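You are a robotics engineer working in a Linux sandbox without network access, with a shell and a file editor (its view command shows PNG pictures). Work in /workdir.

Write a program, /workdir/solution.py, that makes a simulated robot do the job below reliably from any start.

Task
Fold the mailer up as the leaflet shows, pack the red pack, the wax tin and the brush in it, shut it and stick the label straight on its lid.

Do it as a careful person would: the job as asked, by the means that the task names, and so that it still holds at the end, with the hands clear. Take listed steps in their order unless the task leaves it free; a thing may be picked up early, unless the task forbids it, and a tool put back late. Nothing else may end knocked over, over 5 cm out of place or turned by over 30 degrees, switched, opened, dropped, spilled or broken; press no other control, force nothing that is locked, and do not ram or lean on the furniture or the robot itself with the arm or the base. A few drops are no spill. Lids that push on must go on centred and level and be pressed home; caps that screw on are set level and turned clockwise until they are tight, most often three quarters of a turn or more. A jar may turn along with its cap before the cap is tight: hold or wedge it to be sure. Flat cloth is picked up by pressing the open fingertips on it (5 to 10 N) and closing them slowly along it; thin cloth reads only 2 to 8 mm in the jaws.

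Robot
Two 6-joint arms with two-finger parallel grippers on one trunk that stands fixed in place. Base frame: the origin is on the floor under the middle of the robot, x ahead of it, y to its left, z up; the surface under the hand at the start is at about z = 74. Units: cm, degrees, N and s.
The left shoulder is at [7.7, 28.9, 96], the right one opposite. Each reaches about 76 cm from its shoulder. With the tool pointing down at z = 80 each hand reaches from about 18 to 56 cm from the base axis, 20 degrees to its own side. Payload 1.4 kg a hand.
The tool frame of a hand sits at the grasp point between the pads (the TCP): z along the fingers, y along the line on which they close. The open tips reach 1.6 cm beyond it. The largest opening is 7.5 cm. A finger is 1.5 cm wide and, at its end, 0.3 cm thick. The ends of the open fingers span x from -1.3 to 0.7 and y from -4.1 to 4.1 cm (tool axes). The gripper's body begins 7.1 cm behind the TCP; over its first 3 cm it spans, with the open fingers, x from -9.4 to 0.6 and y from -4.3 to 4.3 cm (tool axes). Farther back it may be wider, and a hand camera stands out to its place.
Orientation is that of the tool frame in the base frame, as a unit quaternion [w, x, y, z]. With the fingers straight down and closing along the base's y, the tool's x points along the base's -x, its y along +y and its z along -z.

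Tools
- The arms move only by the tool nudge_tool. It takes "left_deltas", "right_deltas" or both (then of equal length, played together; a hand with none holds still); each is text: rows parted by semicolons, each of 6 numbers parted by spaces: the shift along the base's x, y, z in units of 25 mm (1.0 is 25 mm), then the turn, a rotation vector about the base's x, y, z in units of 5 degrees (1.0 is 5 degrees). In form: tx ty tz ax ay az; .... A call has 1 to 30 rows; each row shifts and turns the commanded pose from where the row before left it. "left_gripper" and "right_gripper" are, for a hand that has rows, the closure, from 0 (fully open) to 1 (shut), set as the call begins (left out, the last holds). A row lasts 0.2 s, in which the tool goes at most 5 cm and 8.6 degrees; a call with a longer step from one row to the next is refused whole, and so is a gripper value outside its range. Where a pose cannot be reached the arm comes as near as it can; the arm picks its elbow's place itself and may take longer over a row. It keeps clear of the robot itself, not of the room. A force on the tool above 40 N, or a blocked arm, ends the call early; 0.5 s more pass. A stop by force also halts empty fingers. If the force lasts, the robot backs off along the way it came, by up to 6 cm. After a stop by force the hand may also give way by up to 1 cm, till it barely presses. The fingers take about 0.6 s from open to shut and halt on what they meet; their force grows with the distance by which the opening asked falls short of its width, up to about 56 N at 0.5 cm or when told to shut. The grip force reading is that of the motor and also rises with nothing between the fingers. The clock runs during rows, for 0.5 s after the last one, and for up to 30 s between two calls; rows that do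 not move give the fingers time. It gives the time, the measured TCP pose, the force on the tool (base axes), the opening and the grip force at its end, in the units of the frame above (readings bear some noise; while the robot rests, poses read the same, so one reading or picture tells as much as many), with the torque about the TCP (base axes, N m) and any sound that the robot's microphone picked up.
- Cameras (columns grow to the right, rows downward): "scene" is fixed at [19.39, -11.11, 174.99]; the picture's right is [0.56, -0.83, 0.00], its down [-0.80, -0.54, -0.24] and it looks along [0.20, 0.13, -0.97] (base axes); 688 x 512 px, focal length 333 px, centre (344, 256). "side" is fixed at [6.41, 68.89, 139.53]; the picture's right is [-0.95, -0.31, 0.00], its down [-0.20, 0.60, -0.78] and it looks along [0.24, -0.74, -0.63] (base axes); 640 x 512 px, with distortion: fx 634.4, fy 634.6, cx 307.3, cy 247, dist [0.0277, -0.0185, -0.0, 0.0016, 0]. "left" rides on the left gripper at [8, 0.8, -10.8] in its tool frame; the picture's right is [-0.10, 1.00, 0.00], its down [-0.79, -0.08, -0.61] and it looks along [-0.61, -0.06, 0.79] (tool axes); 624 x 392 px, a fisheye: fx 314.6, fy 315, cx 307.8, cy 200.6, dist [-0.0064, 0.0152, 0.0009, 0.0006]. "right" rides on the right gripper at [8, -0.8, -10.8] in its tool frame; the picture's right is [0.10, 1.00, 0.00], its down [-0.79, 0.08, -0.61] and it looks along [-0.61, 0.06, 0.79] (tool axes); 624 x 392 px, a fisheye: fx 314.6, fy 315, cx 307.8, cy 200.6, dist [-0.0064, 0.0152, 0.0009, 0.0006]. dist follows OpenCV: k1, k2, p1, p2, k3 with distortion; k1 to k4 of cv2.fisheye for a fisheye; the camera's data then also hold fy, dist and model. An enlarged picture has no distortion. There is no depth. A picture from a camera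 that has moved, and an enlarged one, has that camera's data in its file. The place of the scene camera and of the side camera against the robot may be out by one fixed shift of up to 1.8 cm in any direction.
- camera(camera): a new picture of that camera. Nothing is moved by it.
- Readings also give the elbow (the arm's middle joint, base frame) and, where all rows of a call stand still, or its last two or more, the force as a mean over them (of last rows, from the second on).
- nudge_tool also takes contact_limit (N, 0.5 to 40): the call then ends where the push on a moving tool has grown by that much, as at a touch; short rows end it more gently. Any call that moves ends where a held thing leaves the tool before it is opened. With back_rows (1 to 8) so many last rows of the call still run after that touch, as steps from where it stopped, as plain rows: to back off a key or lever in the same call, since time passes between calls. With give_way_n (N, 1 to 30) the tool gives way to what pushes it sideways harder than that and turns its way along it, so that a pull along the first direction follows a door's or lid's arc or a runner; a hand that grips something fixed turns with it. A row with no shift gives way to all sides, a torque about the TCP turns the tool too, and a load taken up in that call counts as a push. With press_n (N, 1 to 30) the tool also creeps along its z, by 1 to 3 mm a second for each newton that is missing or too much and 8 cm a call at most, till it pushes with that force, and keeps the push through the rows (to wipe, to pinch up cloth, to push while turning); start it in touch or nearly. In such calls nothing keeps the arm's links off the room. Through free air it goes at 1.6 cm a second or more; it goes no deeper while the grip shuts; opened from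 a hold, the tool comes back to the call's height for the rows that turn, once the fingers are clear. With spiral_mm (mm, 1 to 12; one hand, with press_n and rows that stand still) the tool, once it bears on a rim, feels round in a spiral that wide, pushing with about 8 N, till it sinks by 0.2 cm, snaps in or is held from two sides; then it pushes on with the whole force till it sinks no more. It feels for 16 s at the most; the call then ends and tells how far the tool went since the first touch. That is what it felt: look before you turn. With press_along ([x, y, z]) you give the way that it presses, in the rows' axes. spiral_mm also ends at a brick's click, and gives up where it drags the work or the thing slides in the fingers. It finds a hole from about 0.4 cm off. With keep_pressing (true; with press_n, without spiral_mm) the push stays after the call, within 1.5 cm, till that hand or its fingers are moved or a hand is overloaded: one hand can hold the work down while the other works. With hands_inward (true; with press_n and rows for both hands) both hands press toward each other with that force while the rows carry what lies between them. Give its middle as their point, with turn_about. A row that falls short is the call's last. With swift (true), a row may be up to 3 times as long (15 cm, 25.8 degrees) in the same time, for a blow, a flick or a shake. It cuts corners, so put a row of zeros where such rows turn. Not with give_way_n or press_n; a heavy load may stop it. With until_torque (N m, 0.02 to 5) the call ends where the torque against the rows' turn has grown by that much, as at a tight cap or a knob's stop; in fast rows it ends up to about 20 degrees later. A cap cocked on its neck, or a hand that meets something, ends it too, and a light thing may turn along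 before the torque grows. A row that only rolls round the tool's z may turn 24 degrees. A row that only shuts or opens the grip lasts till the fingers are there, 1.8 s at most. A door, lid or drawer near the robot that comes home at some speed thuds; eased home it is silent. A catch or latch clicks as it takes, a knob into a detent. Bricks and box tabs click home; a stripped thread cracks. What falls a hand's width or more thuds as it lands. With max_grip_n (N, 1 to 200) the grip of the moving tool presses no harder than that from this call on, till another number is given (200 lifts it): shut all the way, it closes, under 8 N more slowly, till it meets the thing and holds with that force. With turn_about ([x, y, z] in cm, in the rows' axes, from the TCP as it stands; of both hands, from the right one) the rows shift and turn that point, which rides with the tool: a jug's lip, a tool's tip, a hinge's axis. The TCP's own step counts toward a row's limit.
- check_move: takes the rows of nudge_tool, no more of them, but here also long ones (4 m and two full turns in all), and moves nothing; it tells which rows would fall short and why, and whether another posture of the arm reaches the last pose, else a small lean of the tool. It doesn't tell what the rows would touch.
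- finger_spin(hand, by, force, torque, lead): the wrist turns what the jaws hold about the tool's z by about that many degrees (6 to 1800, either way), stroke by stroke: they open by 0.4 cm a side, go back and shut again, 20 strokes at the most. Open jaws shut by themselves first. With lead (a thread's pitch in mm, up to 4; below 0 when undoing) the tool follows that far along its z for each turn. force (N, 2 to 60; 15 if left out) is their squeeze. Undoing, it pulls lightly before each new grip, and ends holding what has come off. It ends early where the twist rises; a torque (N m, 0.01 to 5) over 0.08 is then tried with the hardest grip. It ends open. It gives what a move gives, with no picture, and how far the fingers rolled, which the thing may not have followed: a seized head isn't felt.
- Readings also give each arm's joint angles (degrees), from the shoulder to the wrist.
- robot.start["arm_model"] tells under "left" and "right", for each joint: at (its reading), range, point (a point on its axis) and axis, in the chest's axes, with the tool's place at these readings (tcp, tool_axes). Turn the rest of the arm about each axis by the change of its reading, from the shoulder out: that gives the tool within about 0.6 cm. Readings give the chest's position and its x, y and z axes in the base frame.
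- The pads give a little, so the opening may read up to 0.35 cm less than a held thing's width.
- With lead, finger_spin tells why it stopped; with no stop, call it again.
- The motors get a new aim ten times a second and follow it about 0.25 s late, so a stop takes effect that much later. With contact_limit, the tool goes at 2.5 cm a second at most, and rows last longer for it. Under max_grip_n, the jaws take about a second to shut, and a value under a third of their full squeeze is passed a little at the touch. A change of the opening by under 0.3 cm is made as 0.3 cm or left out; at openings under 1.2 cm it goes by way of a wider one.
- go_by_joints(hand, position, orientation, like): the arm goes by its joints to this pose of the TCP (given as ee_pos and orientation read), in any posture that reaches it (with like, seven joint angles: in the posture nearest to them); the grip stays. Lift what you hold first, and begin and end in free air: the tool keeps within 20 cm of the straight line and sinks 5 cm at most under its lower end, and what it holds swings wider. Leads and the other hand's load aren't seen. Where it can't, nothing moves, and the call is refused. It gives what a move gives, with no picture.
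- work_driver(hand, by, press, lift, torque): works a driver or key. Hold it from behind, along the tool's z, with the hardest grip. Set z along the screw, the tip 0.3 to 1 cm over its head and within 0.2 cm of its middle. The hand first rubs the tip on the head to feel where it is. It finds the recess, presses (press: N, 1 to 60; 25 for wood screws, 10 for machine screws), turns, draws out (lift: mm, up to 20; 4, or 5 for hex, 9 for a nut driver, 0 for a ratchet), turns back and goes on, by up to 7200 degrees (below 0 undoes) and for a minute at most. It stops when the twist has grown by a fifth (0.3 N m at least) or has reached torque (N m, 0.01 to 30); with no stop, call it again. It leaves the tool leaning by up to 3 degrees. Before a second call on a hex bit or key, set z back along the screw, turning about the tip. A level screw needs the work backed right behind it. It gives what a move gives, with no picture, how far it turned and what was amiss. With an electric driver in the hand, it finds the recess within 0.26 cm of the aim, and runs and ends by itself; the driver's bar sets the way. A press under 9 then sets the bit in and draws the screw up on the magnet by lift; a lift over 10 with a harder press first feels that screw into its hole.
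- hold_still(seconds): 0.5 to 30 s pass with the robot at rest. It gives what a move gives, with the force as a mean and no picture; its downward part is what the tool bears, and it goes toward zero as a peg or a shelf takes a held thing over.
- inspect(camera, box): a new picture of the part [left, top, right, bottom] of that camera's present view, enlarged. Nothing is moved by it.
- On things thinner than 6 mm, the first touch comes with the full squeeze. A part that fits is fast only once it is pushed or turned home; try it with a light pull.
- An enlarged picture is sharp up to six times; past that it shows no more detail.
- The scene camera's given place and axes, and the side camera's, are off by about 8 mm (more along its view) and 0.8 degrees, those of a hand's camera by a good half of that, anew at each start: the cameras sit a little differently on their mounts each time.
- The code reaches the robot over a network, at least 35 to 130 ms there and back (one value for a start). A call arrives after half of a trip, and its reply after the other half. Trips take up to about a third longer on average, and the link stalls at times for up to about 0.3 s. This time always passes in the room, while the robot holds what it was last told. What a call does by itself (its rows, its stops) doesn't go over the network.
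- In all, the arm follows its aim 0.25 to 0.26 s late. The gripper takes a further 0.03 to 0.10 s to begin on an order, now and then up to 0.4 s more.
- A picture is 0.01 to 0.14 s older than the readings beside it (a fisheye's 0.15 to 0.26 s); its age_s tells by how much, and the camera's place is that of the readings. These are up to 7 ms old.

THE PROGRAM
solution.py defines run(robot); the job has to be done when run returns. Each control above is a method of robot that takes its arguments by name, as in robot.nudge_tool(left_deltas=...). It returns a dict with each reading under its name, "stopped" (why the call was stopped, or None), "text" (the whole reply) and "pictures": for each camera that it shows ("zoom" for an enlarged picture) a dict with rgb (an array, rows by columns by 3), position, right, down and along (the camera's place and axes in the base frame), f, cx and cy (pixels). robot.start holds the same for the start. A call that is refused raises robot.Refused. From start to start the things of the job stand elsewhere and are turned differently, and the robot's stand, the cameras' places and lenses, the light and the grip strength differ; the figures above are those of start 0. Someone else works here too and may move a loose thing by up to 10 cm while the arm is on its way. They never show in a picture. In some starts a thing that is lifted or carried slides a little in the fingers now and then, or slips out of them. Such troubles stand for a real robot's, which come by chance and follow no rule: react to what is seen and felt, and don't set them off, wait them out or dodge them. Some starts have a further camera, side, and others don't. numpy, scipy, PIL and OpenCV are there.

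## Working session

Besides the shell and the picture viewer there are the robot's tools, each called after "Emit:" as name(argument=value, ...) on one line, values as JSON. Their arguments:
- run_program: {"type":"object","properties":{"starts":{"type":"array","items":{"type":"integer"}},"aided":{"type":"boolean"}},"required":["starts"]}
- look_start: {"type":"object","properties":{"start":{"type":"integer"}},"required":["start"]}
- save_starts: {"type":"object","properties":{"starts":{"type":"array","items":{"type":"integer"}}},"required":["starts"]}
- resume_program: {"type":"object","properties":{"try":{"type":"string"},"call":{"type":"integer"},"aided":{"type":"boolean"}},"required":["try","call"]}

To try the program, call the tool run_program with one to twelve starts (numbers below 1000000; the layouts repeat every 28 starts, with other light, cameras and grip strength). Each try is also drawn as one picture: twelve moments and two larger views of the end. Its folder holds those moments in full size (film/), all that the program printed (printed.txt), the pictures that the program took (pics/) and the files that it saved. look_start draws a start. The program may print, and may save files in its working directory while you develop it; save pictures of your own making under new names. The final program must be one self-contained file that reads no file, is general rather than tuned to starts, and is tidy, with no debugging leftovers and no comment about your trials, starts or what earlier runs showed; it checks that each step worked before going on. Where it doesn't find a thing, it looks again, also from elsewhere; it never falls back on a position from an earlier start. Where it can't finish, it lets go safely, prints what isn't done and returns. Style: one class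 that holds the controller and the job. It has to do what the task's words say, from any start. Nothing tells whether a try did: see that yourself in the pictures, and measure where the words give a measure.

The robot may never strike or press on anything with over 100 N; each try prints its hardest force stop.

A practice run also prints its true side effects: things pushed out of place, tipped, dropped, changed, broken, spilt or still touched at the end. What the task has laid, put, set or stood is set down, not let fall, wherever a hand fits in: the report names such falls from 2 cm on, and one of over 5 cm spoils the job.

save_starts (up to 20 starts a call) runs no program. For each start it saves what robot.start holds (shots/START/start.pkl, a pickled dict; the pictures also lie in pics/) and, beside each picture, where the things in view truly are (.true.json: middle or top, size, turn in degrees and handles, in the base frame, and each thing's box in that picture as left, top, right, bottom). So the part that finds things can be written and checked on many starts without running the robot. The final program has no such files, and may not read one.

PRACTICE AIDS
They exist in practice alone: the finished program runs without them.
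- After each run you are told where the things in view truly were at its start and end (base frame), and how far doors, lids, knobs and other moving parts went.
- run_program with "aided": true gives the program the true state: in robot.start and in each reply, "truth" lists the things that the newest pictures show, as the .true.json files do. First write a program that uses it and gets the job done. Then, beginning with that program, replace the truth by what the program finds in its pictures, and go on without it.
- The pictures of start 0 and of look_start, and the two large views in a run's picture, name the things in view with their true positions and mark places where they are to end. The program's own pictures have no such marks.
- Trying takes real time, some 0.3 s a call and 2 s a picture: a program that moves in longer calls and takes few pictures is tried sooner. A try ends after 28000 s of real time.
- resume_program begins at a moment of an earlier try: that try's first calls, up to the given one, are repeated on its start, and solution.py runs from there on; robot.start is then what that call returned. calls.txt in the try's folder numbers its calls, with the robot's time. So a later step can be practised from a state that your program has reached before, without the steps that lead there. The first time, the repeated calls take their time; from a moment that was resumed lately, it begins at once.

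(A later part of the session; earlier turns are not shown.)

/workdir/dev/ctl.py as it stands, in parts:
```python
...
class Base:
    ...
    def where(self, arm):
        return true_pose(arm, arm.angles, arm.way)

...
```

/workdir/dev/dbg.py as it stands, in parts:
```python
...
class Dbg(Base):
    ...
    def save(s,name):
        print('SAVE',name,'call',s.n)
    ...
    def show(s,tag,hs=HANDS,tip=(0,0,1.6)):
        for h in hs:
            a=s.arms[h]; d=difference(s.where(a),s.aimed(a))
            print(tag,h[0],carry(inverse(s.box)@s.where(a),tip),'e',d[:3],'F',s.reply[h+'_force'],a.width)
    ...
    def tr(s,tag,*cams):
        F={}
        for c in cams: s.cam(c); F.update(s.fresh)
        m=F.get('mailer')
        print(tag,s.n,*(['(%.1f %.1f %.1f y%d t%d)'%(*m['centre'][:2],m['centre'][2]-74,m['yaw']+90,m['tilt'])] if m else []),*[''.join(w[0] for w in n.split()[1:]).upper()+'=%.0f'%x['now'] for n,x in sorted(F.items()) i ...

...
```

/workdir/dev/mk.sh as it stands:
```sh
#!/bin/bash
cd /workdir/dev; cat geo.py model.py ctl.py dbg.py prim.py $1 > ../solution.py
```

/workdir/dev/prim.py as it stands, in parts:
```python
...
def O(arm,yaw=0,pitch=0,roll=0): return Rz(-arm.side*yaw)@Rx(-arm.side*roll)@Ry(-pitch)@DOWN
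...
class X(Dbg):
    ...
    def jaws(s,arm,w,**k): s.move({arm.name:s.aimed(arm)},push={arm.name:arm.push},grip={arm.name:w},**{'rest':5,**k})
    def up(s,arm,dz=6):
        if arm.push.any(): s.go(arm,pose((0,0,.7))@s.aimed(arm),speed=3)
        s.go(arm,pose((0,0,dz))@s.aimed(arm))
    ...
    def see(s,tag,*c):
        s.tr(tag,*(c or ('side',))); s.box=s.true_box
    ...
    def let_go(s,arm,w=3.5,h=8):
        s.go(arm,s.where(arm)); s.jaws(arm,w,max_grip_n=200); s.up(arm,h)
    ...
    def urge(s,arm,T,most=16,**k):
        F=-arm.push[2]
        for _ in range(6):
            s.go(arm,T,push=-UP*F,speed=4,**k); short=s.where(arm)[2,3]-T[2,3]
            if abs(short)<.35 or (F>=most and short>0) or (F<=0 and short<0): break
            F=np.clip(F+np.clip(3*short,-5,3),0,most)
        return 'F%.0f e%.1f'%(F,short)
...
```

Emit:
resume_program(try="062_start11", call=366, aided=true)

```text
start 11: the program ran to its end; ended at 637 s after 54 calls; force stops 0; side effects: so mailer left inner is still touched; picture: runs/064_start11/film.png
truly, at the start (base frame, cm): mailer middle [40.7, 4.3, 74.1], turned -89.0 degrees; red pack middle [36.5, -25.7, 74.8], turned -16.0 degrees; mailer inside top [41.1, 4.3, 74.3], turned -89.0 degrees; wax tin middle [55.3, -17.1, 74.8], turned 142.0 degrees; brush middle [45.2, -26.0, 74.9], turned 73.0 degrees; label middle [39.4, 39.2, 81.5], turned -87.0 degrees; mailer right inner wall middle [40.9, -15.6, 74.1], turned to 0.0 degrees (shut 90.0, open 0.0); mailer left front ear middle [31.9, 16.2, 74.1], turned to -0.0 degrees (shut 90.0, open 0.0); mailer front wall middle [31.9, 4.2, 74.1], turned to 0.0 degrees (shut 90.0, open 0.0); mailer right wall top middle [40.8, -12.2, 74.1], turned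 to 0.0 degrees (shut 90.0, open 0.0); mailer right outer wall middle [40.8, -8.7, 74.1], turned to -0.0 degrees (shut 90.0, open 0.0); mailer right front ear middle [32.1, -7.8, 74.1], turned to -0.0 degrees (shut 90.0, open 0.0); mailer left outer wall middle [40.5, 17.3, 74.1], turned to -0.0 degrees (shut 90.0, open 0.0); mailer left wall top middle [40.5, 20.8, 74.1], turned to 0.0 degrees (shut 90.0, open 0.0); mailer left inner wall middle [40.5, 24.2, 74.1], turned to 0.0 degrees (shut 90.0, open 0.0); mailer right back ear middle [49.5, -7.6, 74.1], turned to 0.0 degrees (shut 90.0, open 0.0)
truly, at the end (base frame, cm): mailer middle [38.9, -7.0, 74.1], turned -83.0 degrees; red pack middle [36.5, -25.7, 74.8], turned -16.0 degrees; mailer inside top [39.3, -7.0, 74.3], turned -83.0 degrees; wax tin middle [55.3, -17.1, 74.8], turned 142.0 degrees; brush middle [45.2, -26.0, 74.9], turned 73.0 degrees; label middle [39.4, 39.2, 81.5], turned -87.0 degrees; mailer left inner wall middle [37.0, 7.6, 81.4], turned to 1.9 degrees (shut 90.0, open 0.0); mailer left wall top middle [37.0, 7.9, 78.0], turned to 59.9 degrees (shut 90.0, open 0.0); mailer left lid wing middle [44.6, 4.8, 85.9], turned to 0.3 degrees (shut 90.0, open 0.0); mailer right wall top middle [40.1, -16.5, 80.5], turned to 75.9 degrees (shut 90.0, open 0.0); mailer left front ear middle [34.2, 1.8, 77.5], turned to 93.5 degrees (shut 90.0, open 0.0); mailer left back ear middle [41.2, 3.2, 77.5], turned to 82.2 degrees (shut 90.0, open 0.0); mailer left outer wall middle [37.3, 5.3, 75.9], turned to 33.9 degrees (shut 90.0, open 0.0); mailer right lid wing middle [47.4, -17.0, 85.9], turned to -0.0 degrees (shut 90.0, open 0.0); mailer lid middle [46.0, -6.1, 85.8], turned to -0.2 degrees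 (shut 90.0, open 0.0); mailer right inner wall middle [40.1, -16.1, 77.5], turned to 103.3 degrees (shut 90.0, open 0.0)
truly, parts that move: mailer right inner wall turns from 90 (shut) to 0 (open) degrees: 0 at the start, 0 to 104.2 on the way, 103.3 at the end; mailer left front ear turns from 90 (shut) to 0 (open) degrees: -0 at the start, -0 to 103 on the way, 93.5 at the end; mailer front wall turns from 90 (shut) to 0 (open) degrees: 0 at the start, 0 to 0 on the way, 0 at the end; mailer right wall top turns from 90 (shut) to 0 (open) degrees: 0 at the start, 0 to 78.3 on the way, 75.9 at the end; mailer right outer wall turns from 90 (shut) to 0 (open) degrees: -0 at the start, -0 to 90.4 on the way, 89.9 at the end; mailer right front ear turns from 90 (shut) to 0 (open) degrees: -0 at the start, -0 to 90 on the way, 89.5 at the end; mailer left outer wall turns from 90 (shut) to 0 (open) degrees: -0 at the start, -0 to 91.7 on the way, 33.9 at the end; mailer left wall top turns from 90 (shut) to 0 (open) degrees: 0 at the start, 0 to 95.5 on the way, 59.9 at the end
 367 (37.0 -4.3 0.2 y-1 t0) LFE=91 LIW=6 LOW=56 LWT=7 RBE=90 RFE=90 RIW=104 ROW=90 RWT=77
pushed 369 (37.0 -4.3 0.1 y-1 t0) LBE=103 LFE=103 LIW=12 LOW=92 LWT=55
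opened 371 (37.0 -4.3 0.1 y-1 t0) LBE=99 LFE=94 LIW=3 LOW=79 LWT=33
F5 e0.3 w5.63 376 (37.0 -4.3 0.1 y-1 t0) LOW=71 LWT=35
F5 e-0.1 w5.15 378 (37.0 -4.3 0.1 y-1 t0) LBE=95 LOW=49 LWT=51
F0 e-0.6 w4.82 385 (36.9 -4.4 0.2 y0 t0) LBE=74 LIW=7 LOW=33 LWT=59
F-0 e0.2 w4.40 387 (36.9 -4.4 0.2 y0 t0) LBE=73 LIW=-8 LWT=75
F10 e0.3 w4.35 394 (36.9 -4.5 0.2 y0 t0) LBE=69 LOW=27 LWT=80
F10 e0.3 w4.23 396 (36.9 -4.5 0.1 y0 t0) LBE=66 LIW=-10 LOW=23 LWT=84
F0 e-0.8 w0.25 404 (36.7 -4.8 0.2 y1 t0) LBE=79 LIW=1 LOW=8 LWT=92
r12 w0.27 406 (36.7 -5.0 0.2 y2 t0) LOW=0 LWT=90 RIW=102
r-6 w0.25 408 (36.7 -5.3 0.2 y1 t0) LOW=11 LWT=96 RWT=78
r0 w0.25 410 (36.7 -5.3 0.2 y1 t0) LOW=8 LWT=92
open 412 (36.8 -5.2 0.2 y1 t0) LFE=96 LIW=2 LWT=86
SAVE latched call 412
free 420 (38.9 -7.0 0.1 y7 t0) LBE=82 LFE=94 LOW=34 LWT=60 RWT=76
SAVE free call 420
```

```bash
cd /workdir/dev; cat > e1.py <<'E'
def go(robot):
    b=s=X(robot,('064',369)); L,R=b.left,b.right; b.see('','left'); cams=('left',); sd=1; arm=L
    P=lambda v,z,roll,w=0,p=30:s.P((0,sd*v,z),O(arm,0,p,roll),(.3,sd*w/2,1.55))
    for v,z in ((4.4,6.6),(4.4,5.3),(4.9,4.2),(5.6,3.3)):
        o=s.urge(arm,P(v,z,0)); s.tr(o,*cams)
    s.go(arm,[P(4.9,4.5,0),P(5,8,5),P(9,10.5,25),P(17,10.5,30)],speed=6); s.see('rest',*cams); b.save('creased')
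    w=5
    s.go(arm,P(21,7,35,w),grip=w); s.go(arm,P(17,4,35,w),within=.25)
    s.go(arm,[P(13.5,4.2,35,w),P(11.2,5,30,w),P(9.9,4.6,20,w)],speed=5); s.see('over',*cams)
    for w,z in ((4.7,4.2),(3.9,3.2),(2.9,2.5),(2,2.1),(0,2)):
        o=s.urge(arm,P(10,z,0,max(w,1)),grip=w,max_grip_n=25); s.tr(o+' w%.2f'%arm.width,*cams)
    for r in (12,-6,0):
        s.go(arm,P(10,2,r,1),speed=3,rest=4); s.tr('r%d w%.2f'%(r,arm.width),arm.name)
    s.jaws(arm,4,max_grip_n=200); s.tr('open',*cams); b.save('latched')
    b.up(L,8); b.let_go(R); b.see('free','side','left','right','scene'); b.save('free')
E
./mk.sh e1.py
```

```text
(no output)
```

Emit:
resume_program(try="064_start11", call=369, aided=true)

```text
start 11: the program ran to its end; ended at 584 s after 4 calls; force stops 0; side effects: so mailer right side is still touched; so mailer right inner is still touched; so mailer left inner is still touched; picture: runs/065_start11/film.png
truly, at the start (base frame, cm): mailer middle [40.7, 4.3, 74.1], turned -89.0 degrees; red pack middle [36.5, -25.7, 74.8], turned -16.0 degrees; mailer inside top [41.1, 4.3, 74.3], turned -89.0 degrees; wax tin middle [55.3, -17.1, 74.8], turned 142.0 degrees; brush middle [45.2, -26.0, 74.9], turned 73.0 degrees; label middle [39.4, 39.2, 81.5], turned -87.0 degrees; mailer right inner wall middle [40.9, -15.6, 74.1], turned to 0.0 degrees (shut 90.0, open 0.0); mailer left front ear middle [31.9, 16.2, 74.1], turned to -0.0 degrees (shut 90.0, open 0.0); mailer front wall middle [31.9, 4.2, 74.1], turned to 0.0 degrees (shut 90.0, open 0.0); mailer right wall top middle [40.8, -12.2, 74.1], turned to 0.0 degrees (shut 90.0, open 0.0); mailer right outer wall middle [40.8, -8.7, 74.1], turned to -0.0 degrees (shut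 90.0, open 0.0); mailer right front ear middle [32.1, -7.8, 74.1], turned to -0.0 degrees (shut 90.0, open 0.0); mailer left outer wall middle [40.5, 17.3, 74.1], turned to -0.0 degrees (shut 90.0, open 0.0); mailer left wall top middle [40.5, 20.8, 74.1], turned to 0.0 degrees (shut 90.0, open 0.0); mailer left inner wall middle [40.5, 24.2, 74.1], turned to 0.0 degrees (shut 90.0, open 0.0); mailer right back ear middle [49.5, -7.6, 74.1], turned to 0.0 degrees (shut 90.0, open 0.0)
truly, at the end (base frame, cm): mailer middle [37.0, -4.3, 74.1], turned -91.0 degrees; red pack middle [36.5, -25.7, 74.8], turned -16.0 degrees; mailer inside top [37.4, -4.3, 74.3], turned -91.0 degrees; wax tin middle [55.3, -17.1, 74.8], turned 142.0 degrees; brush middle [45.2, -26.0, 74.9], turned 73.0 degrees; label middle [39.4, 39.2, 81.5], turned -87.0 degrees; mailer right inner wall middle [36.9, -13.4, 77.5], turned to 103.7 degrees (shut 90.0, open 0.0); mailer right outer wall middle [36.9, -14.1, 77.3], turned to 90.1 degrees (shut 90.0, open 0.0); mailer left inner wall middle [37.1, 1.6, 80.5], turned to 11.1 degrees (shut 90.0, open 0.0); mailer right front ear middle [33.4, -13.7, 77.4], turned to 89.6 degrees (shut 90.0, open 0.0); mailer right wall top middle [36.9, -13.7, 80.5], turned to 76.6 degrees (shut 90.0, open 0.0); mailer right back ear middle [40.5, -13.8, 77.5], turned to 89.6 degrees (shut 90.0, open 0.0); mailer left wall top middle [37.2, 5.0, 80.5], turned to 77.7 degrees (shut 90.0, open 0.0); mailer left outer wall middle [37.2, 5.5, 77.3], turned to 91.7 degrees (shut 90.0, open 0.0); mailer left back ear middle [40.8, 4.6, 77.4], turned to 102.5 degrees (shut 90.0, open 0.0); mailer left front ear middle [33.6, 4.7, 77.4], turned to 103.0 degrees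 (shut 90.0, open 0.0)
truly, parts that move: mailer right inner wall turns from 90 (shut) to 0 (open) degrees: 0 at the start, 0 to 103.7 on the way, 103.7 at the end; mailer left front ear turns from 90 (shut) to 0 (open) degrees: -0 at the start, -0 to 103 on the way, 103 at the end; mailer front wall turns from 90 (shut) to 0 (open) degrees: 0 at the start, 0 to 0 on the way, 0 at the end; mailer right wall top turns from 90 (shut) to 0 (open) degrees: 0 at the start, 0 to 76.7 on the way, 76.6 at the end; mailer right outer wall turns from 90 (shut) to 0 (open) degrees: -0 at the start, -0 to 90.1 on the way, 90.1 at the end; mailer right front ear turns from 90 (shut) to 0 (open) degrees: -0 at the start, -0 to 89.6 on the way, 89.6 at the end; mailer left outer wall turns from 90 (shut) to 0 (open) degrees: -0 at the start, -0 to 91.7 on the way, 91.7 at the end; mailer left wall top turns from 90 (shut) to 0 (open) degrees: 0 at the start, 0 to 77.7 on the way, 77.7 at the end
 370 (37.0 -4.3 0.1 y-1 t0) LBE=103 LFE=103 LIW=12 LOW=92 LWT=55 RBE=90 RFE=90 RIW=104 ROW=90 RWT=77
F-0 e0.2 372 (37.0 -4.3 0.1 y-1 t0) LWT=77
TROUBLE Trouble('left hand out of reach, approached as far as the arm can row 1 (row 1: the arm would meet the other arm; short by 0.5 cm and 0.0 degrees)') [('go', 570), ('urge', 559), ('go', 462)] o=s.urge(arm,P(v,z,0)); s.tr(o,*cams)
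```

```bash
cd /workdir/dev; sed -i 's/o=s.urge(arm,P(v,z,0)); s.tr/o=s.urge(arm,P(v,z,18)); s.tr/; s/\[P(4.9,4.5,0),P(5,8,5),/[P(4.9,4.5,18),P(5,8,18),/' e1.py; ./mk.sh e1.py
```

```text
(no output)
```

Emit:
resume_program(try="064_start11", call=369, aided=true)

```text
start 11: the program ran to its end; ended at 634 s after 48 calls; force stops 0; side effects: none; picture: runs/066_start11/film.png
truly, at the start (base frame, cm): mailer middle [40.7, 4.3, 74.1], turned -89.0 degrees; red pack middle [36.5, -25.7, 74.8], turned -16.0 degrees; mailer inside top [41.1, 4.3, 74.3], turned -89.0 degrees; wax tin middle [55.3, -17.1, 74.8], turned 142.0 degrees; brush middle [45.2, -26.0, 74.9], turned 73.0 degrees; label middle [39.4, 39.2, 81.5], turned -87.0 degrees; mailer right inner wall middle [40.9, -15.6, 74.1], turned to 0.0 degrees (shut 90.0, open 0.0); mailer left front ear middle [31.9, 16.2, 74.1], turned to -0.0 degrees (shut 90.0, open 0.0); mailer front wall middle [31.9, 4.2, 74.1], turned to 0.0 degrees (shut 90.0, open 0.0); mailer right wall top middle [40.8, -12.2, 74.1], turned to 0.0 degrees (shut 90.0, open 0.0); mailer right outer wall middle [40.8, -8.7, 74.1], turned to -0.0 degrees (shut 90.0, open 0.0); mailer right front ear middle [32.1, -7.8, 74.1], turned to -0.0 degrees (shut 90.0, open 0.0); mailer left outer wall middle [40.5, 17.3, 74.1], turned to -0.0 degrees (shut 90.0, open 0.0); mailer left wall top middle [40.5, 20.8, 74.1], turned to 0.0 degrees (shut 90.0, open 0.0); mailer left inner wall middle [40.5, 24.2, 74.1], turned to 0.0 degrees (shut 90.0, open 0.0); mailer right back ear middle [49.5, -7.6, 74.1], turned to 0.0 degrees (shut 90.0, open 0.0)
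truly, at the end (base frame, cm): mailer middle [37.2, -4.0, 74.1], turned -91.0 degrees; red pack middle [36.5, -25.7, 74.8], turned -16.0 degrees; mailer inside top [37.6, -4.0, 74.3], turned -91.0 degrees; wax tin middle [55.3, -17.1, 74.8], turned 142.0 degrees; brush middle [45.2, -26.0, 74.9], turned 73.0 degrees; label middle [39.4, 39.2, 81.5], turned -87.0 degrees; mailer left inner wall middle [37.5, 6.7, 80.7], turned to 65.3 degrees (shut 90.0, open 0.0); mailer right wall top middle [37.0, -13.4, 80.5], turned to 76.2 degrees (shut 90.0, open 0.0); mailer left wall top middle [37.6, 9.7, 79.5], turned to 46.3 degrees (shut 90.0, open 0.0); mailer left lid wing middle [44.6, 6.9, 85.9], turned to 0.3 degrees (shut 90.0, open 0.0); mailer right lid wing middle [44.1, -15.2, 85.9], turned to -0.0 degrees (shut 90.0, open 0.0); mailer right inner wall middle [37.0, -13.1, 77.5], turned to 103.0 degrees (shut 90.0, open 0.0); mailer right outer wall middle [37.0, -13.8, 77.3], turned to 90.0 degrees (shut 90.0, open 0.0); mailer left front ear middle [33.9, 5.7, 77.4], turned to 88.2 degrees (shut 90.0, open 0.0); mailer right front ear middle [33.5, -13.4, 77.4], turned to 89.6 degrees (shut 90.0, open 0.0); mailer left back ear middle [41.0, 5.6, 77.5], turned to 87.5 degrees (shut 90.0, open 0.0)
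truly, parts that move: mailer right inner wall turns from 90 (shut) to 0 (open) degrees: 0 at the start, 0 to 103.9 on the way, 103 at the end; mailer left front ear turns from 90 (shut) to 0 (open) degrees: -0 at the start, -0 to 103 on the way, 88.2 at the end; mailer front wall turns from 90 (shut) to 0 (open) degrees: 0 at the start, 0 to 83.1 on the way, 83.1 at the end; mailer right wall top turns from 90 (shut) to 0 (open) degrees: 0 at the start, 0 to 77 on the way, 76.2 at the end; mailer right outer wall turns from 90 (shut) to 0 (open) degrees: -0 at the start, -0 to 90.4 on the way, 90 at the end; mailer right front ear turns from 90 (shut) to 0 (open) degrees: -0 at the start, -0 to 90 on the way, 89.6 at the end; mailer left outer wall turns from 90 (shut) to 0 (open) degrees: -0 at the start, -0 to 91.7 on the way, 89.8 at the end; mailer left wall top turns from 90 (shut) to 0 (open) degrees: 0 at the start, 0 to 84.3 on the way, 46.3 at the end
 370 (37.0 -4.3 0.1 y-1 t0) LBE=103 LFE=103 LIW=12 LOW=92 LWT=55 RBE=90 RFE=90 RIW=104 ROW=90 RWT=77
F1 e0.3 373 (37.0 -4.3 0.1 y-1 t0) LBE=100 LFE=100 LWT=77
F1 e0.1 375 (37.0 -4.3 0.1 y-1 t0) LIW=24 LWT=82
F2 e0.1 378 (37.0 -4.3 0.1 y-1 t0) LBE=96 LFE=95 LIW=33 LWT=84
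F2 e0.2 380 (37.0 -4.3 0.1 y-1 t0) LBE=94 LFE=94 LIW=45 LOW=90
rest 382 (37.0 -4.3 0.1 y-1 t0) FW=83 LIW=21 LOW=51 LWT=48
SAVE creased call 382
TIGHT 382
TIGHT 383
over 386 (37.1 -4.3 0.1 y-1 t0) LBE=95 LFE=95 LIW=26 LOW=91 LWT=67
F1 e0.3 w4.75 389 (37.1 -4.3 0.1 y-1 t0) LIW=38 LWT=82
F3 e0.2 w3.89 392 (37.1 -4.3 0.1 y-1 t0) LIW=53 LWT=84
F3 e0.1 w2.86 394 (37.1 -4.3 0.1 y-1 t0) LBE=94 LFE=94 LIW=71
F3 e0.3 w2.09 396 (37.1 -4.3 0.1 y-1 t0) LIW=81
F6 e0.3 w0.88 401 (37.1 -4.3 0.1 y-1 t0) LBE=90 LFE=90 LIW=110 LWT=70
r12 w1.33 403 (37.0 -3.9 0.1 y0 t0) LIW=114 LWT=61
r-6 w1.04 405 (37.2 -4.0 0.3 y-1 t1) LIW=104 LWT=77
r0 w0.90 407 (37.1 -4.0 0.1 y-1 t0) LIW=108 LWT=72
open 409 (37.1 -4.0 0.1 y-1 t0) LWT=69
SAVE latched call 409
free 417 (37.2 -4.0 0.1 y-1 t0) LBE=88 LIW=65 LWT=46
SAVE free call 417
```

```bash
cd /workdir/dev; cat > e1.py <<'E'
def go(robot):
    b=s=X(robot,('066',382)); L,R=b.left,b.right; b.see('','left'); cams=('left',); sd=1; arm=L
    P=lambda v,z,roll,w=0,p=16:s.P((-2.3,sd*v,z),O(arm,0,p,roll),(.3,sd*w/2,1.55))
    w=5
    s.go(arm,P(21,7,35,w),grip=w); s.go(arm,P(17,4,35,w),within=.25)
    s.go(arm,[P(13.5,4.2,35,w),P(11.2,5,30,w),P(9.9,4.6,20,w)],speed=5); s.see('over',*cams)
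    for w,z in ((4.7,4.2),(3.9,3.3),(2.9,2.8),(2,2.6),(0,2.6)):
        o=s.urge(arm,P(10,z,0,max(w,1)),grip=w,max_grip_n=14); s.tr(o+' w%.2f'%arm.width,*cams)
    b.save('clamped')
    for z in (2,1.4,.8):
        o=s.urge(arm,P(10,z,0,1),26); s.tr(o+' w%.2f'%arm.width,*cams)
    s.go(arm,s.where(arm)); s.jaws(arm,4,max_grip_n=200); s.tr('open',*cams); b.save('latched')
    b.up(L,8); b.let_go(R); b.see('free','side','left','right','scene'); b.save('free')
E
./mk.sh e1.py
```

```text
(no output)
```

Emit:
resume_program(try="066_start11", call=382, aided=true)

```text
start 11: the program ran to its end; ended at 625 s after 30 calls; force stops 1, the hardest at 40 N; side effects: so mailer is still touched; so mailer right side is still touched; so mailer right inner is still touched; so mailer left side is still touched; so mailer left inner is still touched; picture: runs/067_start11/film.png
truly, at the start (base frame, cm): mailer middle [40.7, 4.3, 74.1], turned -89.0 degrees; red pack middle [36.5, -25.7, 74.8], turned -16.0 degrees; mailer inside top [41.1, 4.3, 74.3], turned -89.0 degrees; wax tin middle [55.3, -17.1, 74.8], turned 142.0 degrees; brush middle [45.2, -26.0, 74.9], turned 73.0 degrees; label middle [39.4, 39.2, 81.5], turned -87.0 degrees; mailer right inner wall middle [40.9, -15.6, 74.1], turned to 0.0 degrees (shut 90.0, open 0.0); mailer left front ear middle [31.9, 16.2, 74.1], turned to -0.0 degrees (shut 90.0, open 0.0); mailer front wall middle [31.9, 4.2, 74.1], turned to 0.0 degrees (shut 90.0, open 0.0); mailer right wall top middle [40.8, -12.2, 74.1], turned to 0.0 degrees (shut 90.0, open 0.0); mailer right outer wall middle [40.8, -8.7, 74.1], turned to -0.0 degrees (shut 90.0, open 0.0); mailer right front ear middle [32.1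, -7.8, 74.1], turned to -0.0 degrees (shut 90.0, open 0.0); mailer left outer wall middle [40.5, 17.3, 74.1], turned to -0.0 degrees (shut 90.0, open 0.0); mailer left wall top middle [40.5, 20.8, 74.1], turned to 0.0 degrees (shut 90.0, open 0.0); mailer left inner wall middle [40.5, 24.2, 74.1], turned to 0.0 degrees (shut 90.0, open 0.0); mailer right back ear middle [49.5, -7.6, 74.1], turned to 0.0 degrees (shut 90.0, open 0.0)
truly, at the end (base frame, cm): mailer middle [37.0, -4.3, 74.1], turned -91.0 degrees; red pack middle [36.5, -25.7, 74.8], turned -16.0 degrees; mailer inside top [37.4, -4.3, 74.3], turned -91.0 degrees; wax tin middle [55.3, -17.1, 74.8], turned 142.0 degrees; brush middle [45.2, -26.0, 74.9], turned 73.0 degrees; label middle [39.4, 39.2, 81.5], turned -87.0 degrees; mailer right inner wall middle [36.9, -13.4, 77.5], turned to 103.7 degrees (shut 90.0, open 0.0); mailer right outer wall middle [36.9, -14.1, 77.3], turned to 90.3 degrees (shut 90.0, open 0.0); mailer left front ear middle [33.7, 5.3, 77.4], turned to 89.4 degrees (shut 90.0, open 0.0); mailer left outer wall middle [37.2, 5.6, 77.3], turned to 89.4 degrees (shut 90.0, open 0.0); mailer right front ear middle [33.4, -13.7, 77.4], turned to 89.9 degrees (shut 90.0, open 0.0); mailer left inner wall middle [37.2, 4.6, 77.6], turned to 101.9 degrees (shut 90.0, open 0.0); mailer right wall top middle [36.9, -13.7, 80.5], turned to 76.6 degrees (shut 90.0, open 0.0); mailer right back ear middle [40.4, -13.8, 77.5], turned to 89.9 degrees (shut 90.0, open 0.0); mailer left wall top middle [37.2, 5.3, 80.6], turned to 71.8 degrees (shut 90.0, open 0.0); mailer left back ear middle [40.7, 5.2, 77.5], turned to 89.4 degrees (shut 90.0, open 0.0)
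truly, parts that move: mailer right inner wall turns from 90 (shut) to 0 (open) degrees: 0 at the start, 0 to 103.7 on the way, 103.7 at the end; mailer left front ear turns from 90 (shut) to 0 (open) degrees: -0 at the start, -0 to 103 on the way, 89.4 at the end; mailer front wall turns from 90 (shut) to 0 (open) degrees: 0 at the start, 0 to 83.1 on the way, 83.1 at the end; mailer right wall top turns from 90 (shut) to 0 (open) degrees: 0 at the start, 0 to 76.7 on the way, 76.6 at the end; mailer right outer wall turns from 90 (shut) to 0 (open) degrees: -0 at the start, -0 to 90.3 on the way, 90.3 at the end; mailer right front ear turns from 90 (shut) to 0 (open) degrees: -0 at the start, -0 to 89.9 on the way, 89.9 at the end; mailer left outer wall turns from 90 (shut) to 0 (open) degrees: -0 at the start, -0 to 91.7 on the way, 89.4 at the end; mailer left wall top turns from 90 (shut) to 0 (open) degrees: 0 at the start, 0 to 84.3 on the way, 71.8 at the end
 383 (37.0 -4.3 0.1 y-1 t0) FW=83 LIW=21 LOW=51 LWT=48 RBE=90 RFE=90 RIW=104 ROW=90 RWT=77
over 387 (37.0 -4.3 0.1 y-1 t0) LBE=94 LFE=94 LIW=27 LOW=91 LWT=68
F-0 e0.3 w4.75 389 (37.0 -4.3 0.1 y-1 t0) LIW=37 LWT=82
F2 e0.2 w3.93 392 (37.0 -4.3 0.1 y-1 t0) LIW=52 LWT=84
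F2 e0.2 w2.81 394 (37.0 -4.3 0.1 y-1 t0) LIW=68
F2 e0.2 w2.02 396 (37.0 -4.3 0.1 y-1 t0) LIW=80
F2 e0.2 w1.74 398 (37.0 -4.3 0.1 y-1 t0) LBE=92 LFE=92 LIW=88 LWT=80
SAVE clamped call 398
F14 e0.5 w1.74 405 (37.1 -4.3 0.1 y-1 t0)
F20 e0.2 w1.81 411 (37.1 -4.3 0.1 y-1 t0) LBE=89 LFE=89 LIW=98 LOW=89 LWT=74
TROUBLE Trouble('stopped in row 1 (left hand): the force on the tool passed its limit at 40 N (the readings are from after the stop); the commanded pose is now the measured one') [('go', 576), ('urge', 559), ('go', 462)] o=s.urge(arm,P(10,z,0,1),26); s.tr(o+' w%.2f'%arm.width,*cams)
```

```bash
cd /workdir/dev; cat > e1.py <<'E'
def go(robot):
    b=s=X(robot,('067',398)); L,R=b.left,b.right; b.see('','left'); cams=('left',); sd=1; arm=L
    P=lambda v,z,roll,w=0,p=16:s.P((-2.3,sd*v,z),O(arm,0,p,roll),(.3,sd*w/2,1.55))
    for r in (8,0):
        s.go(arm,P(10,2.7,r,1),speed=3,rest=4,grip=0,max_grip_n=25); s.tr('r%d w%.2f'%(r,arm.width),arm.name)
    s.jaws(arm,0,max_grip_n=12); b.save('clamped')
    for z in (2.2,1.7,1.2):
        o=s.urge(arm,P(10,z,0,1),24); s.tr(o+' w%.2f'%arm.width,*cams)
    s.go(arm,s.where(arm)); s.jaws(arm,4,max_grip_n=200); s.tr('open',*cams); b.save('latched')
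    b.up(L,8); b.let_go(R); b.see('free','side','left','right','scene'); b.save('free')
    for arm in (L,R):
        Q=lambda v,z,p=8:b.P((-.7,arm.side*v,z),O(arm,90,p))
        b.go(arm,Q(9.3,9),grip=3,within=.2); b.go(arm,Q(9.3,7.3),within=.2)
        for F in (10,25):
            b.go(arm,Q(9.3,6.7),push=(0,0,-F),speed=3); b.tr('F%d'%F,arm.name); b.show('',[arm.name])
        b.up(arm,4); b.go(arm,Q(18,12)); b.tr('free',arm.name,'side')
E
./mk.sh e1.py
```

```text
(no output)
```

Emit:
resume_program(try="067_start11", call=398, aided=true)

```text
start 11: the program ran to its end; ended at 686 s after 59 calls; force stops 0; side effects: none; picture: runs/068_start11/film.png
truly, at the start (base frame, cm): mailer middle [40.7, 4.3, 74.1], turned -89.0 degrees; red pack middle [36.5, -25.7, 74.8], turned -16.0 degrees; mailer inside top [41.1, 4.3, 74.3], turned -89.0 degrees; wax tin middle [55.3, -17.1, 74.8], turned 142.0 degrees; brush middle [45.2, -26.0, 74.9], turned 73.0 degrees; label middle [39.4, 39.2, 81.5], turned -87.0 degrees; mailer right inner wall middle [40.9, -15.6, 74.1], turned to 0.0 degrees (shut 90.0, open 0.0); mailer left front ear middle [31.9, 16.2, 74.1], turned to -0.0 degrees (shut 90.0, open 0.0); mailer front wall middle [31.9, 4.2, 74.1], turned to 0.0 degrees (shut 90.0, open 0.0); mailer right wall top middle [40.8, -12.2, 74.1], turned to 0.0 degrees (shut 90.0, open 0.0); mailer right outer wall middle [40.8, -8.7, 74.1], turned to -0.0 degrees (shut 90.0, open 0.0); mailer right front ear middle [32.1, -7.8, 74.1], turned to -0.0 degrees (shut 90.0, open 0.0); mailer left outer wall middle [40.5, 17.3, 74.1], turned to -0.0 degrees (shut 90.0, open 0.0); mailer left wall top middle [40.5, 20.8, 74.1], turned to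 0.0 degrees (shut 90.0, open 0.0); mailer left inner wall middle [40.5, 24.2, 74.1], turned to 0.0 degrees (shut 90.0, open 0.0); mailer right back ear middle [49.5, -7.6, 74.1], turned to 0.0 degrees (shut 90.0, open 0.0)
truly, at the end (base frame, cm): mailer middle [37.4, -4.2, 74.1], turned -93.0 degrees; red pack middle [36.5, -25.7, 74.8], turned -16.0 degrees; mailer inside top [37.8, -4.2, 74.3], turned -93.0 degrees; wax tin middle [55.3, -17.1, 74.8], turned 142.0 degrees; brush middle [45.2, -26.0, 74.9], turned 73.0 degrees; label middle [39.4, 39.2, 81.5], turned -87.0 degrees; mailer right lid wing middle [42.9, -15.5, 86.0], turned to -0.0 degrees (shut 90.0, open 0.0); mailer left lid wing middle [43.9, 6.5, 86.0], turned to 0.3 degrees (shut 90.0, open 0.0); mailer right wall top middle [37.0, -13.7, 80.5], turned to 81.7 degrees (shut 90.0, open 0.0); mailer left wall top middle [37.8, 5.3, 80.5], turned to 81.0 degrees (shut 90.0, open 0.0); mailer right outer wall middle [36.9, -14.1, 77.3], turned to 89.6 degrees (shut 90.0, open 0.0); mailer left outer wall middle [37.9, 5.6, 77.3], turned to 89.6 degrees (shut 90.0, open 0.0); mailer right inner wall middle [37.0, -13.4, 77.5], turned to 97.6 degrees (shut 90.0, open 0.0); mailer left inner wall middle [37.8, 4.9, 77.5], turned to 98.3 degrees (shut 90.0, open 0.0); mailer left front ear middle [34.7, 5.4, 77.2], turned to 89.5 degrees (shut 90.0, open 0.0); mailer right front ear middle [33.8, -13.6, 77.2], turned to 89.5 degrees (shut 90.0, open 0.0)
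truly, parts that move: mailer right inner wall turns from 90 (shut) to 0 (open) degrees: 0 at the start, 0 to 103.7 on the way, 97.6 at the end; mailer left front ear turns from 90 (shut) to 0 (open) degrees: -0 at the start, -0 to 94.6 on the way, 89.5 at the end; mailer front wall turns from 90 (shut) to 0 (open) degrees: 0 at the start, 0 to 89.4 on the way, 89.4 at the end; mailer right wall top turns from 90 (shut) to 0 (open) degrees: 0 at the start, 0 to 81.7 on the way, 81.7 at the end; mailer right outer wall turns from 90 (shut) to 0 (open) degrees: -0 at the start, -0 to 90.3 on the way, 89.6 at the end; mailer right front ear turns from 90 (shut) to 0 (open) degrees: -0 at the start, -0 to 89.8 on the way, 89.5 at the end; mailer left outer wall turns from 90 (shut) to 0 (open) degrees: -0 at the start, -0 to 90.8 on the way, 89.6 at the end; mailer left wall top turns from 90 (shut) to 0 (open) degrees: 0 at the start, 0 to 84.1 on the way, 81 at the end
 399 (37.0 -4.3 0.1 y-1 t0) LBE=92 LFE=92 LIW=88 LOW=90 LWT=80 RBE=90 RFE=90 RIW=104 ROW=90 RWT=77
r8 w1.11 401 (37.0 -4.2 0.2 y-1 t0) LBE=90 LFE=90 LIW=109 LWT=69
r0 w0.90 403 (37.0 -4.1 0.2 y0 t0) LWT=71
SAVE clamped call 404
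F10 e0.5 w0.91 411 (37.0 -4.1 0.1 y0 t0) LIW=107 LWT=73
F15 e0.1 w0.94 416 (37.0 -4.1 0.1 y-1 t0) LIW=101 LWT=80
SOUND 417 heard: click, click
F15 e0.2 w0.94 418 (37.0 -4.1 0.1 y-1 t0)
open 421 (37.0 -4.1 0.1 y-1 t0)
SAVE latched call 421
free 429 (37.1 -4.1 0.1 y-1 t0) RIW=102
SAVE free call 429
F10 437 (37.4 -4.2 0.1 y-3 t0) LIW=99
 l [-0.86  9.47  6.45] e [-0.15 -0.07 -0.16] F [0.2, -0.6, 12.8] 3.02
F25 439 (37.4 -4.2 0.1 y-3 t0) LWT=81
 l [-1.13  9.64  6.13] e [-0.4   0.09 -0.49] F [1.6, 0.1, 27.1] 3.02
free 444 (37.4 -4.2 0.1 y-3 t0)
SOUND 449 heard: click, click
F10 450 (37.4 -4.2 0.1 y-3 t0) FW=89 L=-2 RIW=98 RWT=82
 r [-1.03 -9.55  6.39] e [-0.32  0.   -0.23] F [-1.8, 0.2, 15.2] 2.94
F25 452 (37.4 -4.2 0.2 y-3 t0)
 r [-1.38 -9.71  5.99] e [-0.65 -0.15 -0.62] F [-1.8, 0.8, 26.1] 2.94
free 457 (37.4 -4.2 0.1 y-3 t0)
```

```bash
cd /workdir; ls; ls dev; ls runs | tail -5; wc -l dev/*.py; cat dev/mk.sh
```

```text
dev
pics
runs
shots
solution.py
start0
tmp
a1.py
a2.py
a3.py
a4.py
calib.pkl
core0.py
ctl.py
dbg.py
dry.py
e1.py
e2.py
f.py
fits.pkl
g1.py
g2.py
geo.py
j1.py
k1.py
lay.py
mk.sh
model.py
off.py
ortho.py
p.sh
prim.py
st.py
u.py
v.py
vis0.py
064_start11
065_start11
066_start11
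067_start11
068_start11
   32 dev/a1.py
   19 dev/a2.py
   31 dev/a3.py
   21 dev/a4.py
   97 dev/core0.py
  120 dev/ctl.py
   64 dev/dbg.py
   27 dev/dry.py
   16 dev/e1.py
   32 dev/e2.py
    6 dev/f.py
    7 dev/g1.py
   15 dev/g2.py
  153 dev/geo.py
   21 dev/j1.py
   16 dev/k1.py
    7 dev/lay.py
   79 dev/model.py
   10 dev/off.py
   15 dev/ortho.py
  149 dev/prim.py
   11 dev/st.py
   23 dev/u.py
   14 dev/v.py
   56 dev/vis0.py
 1041 total
#!/bin/bash
cd /workdir/dev; cat geo.py model.py ctl.py dbg.py prim.py $1 > ../solution.py
```

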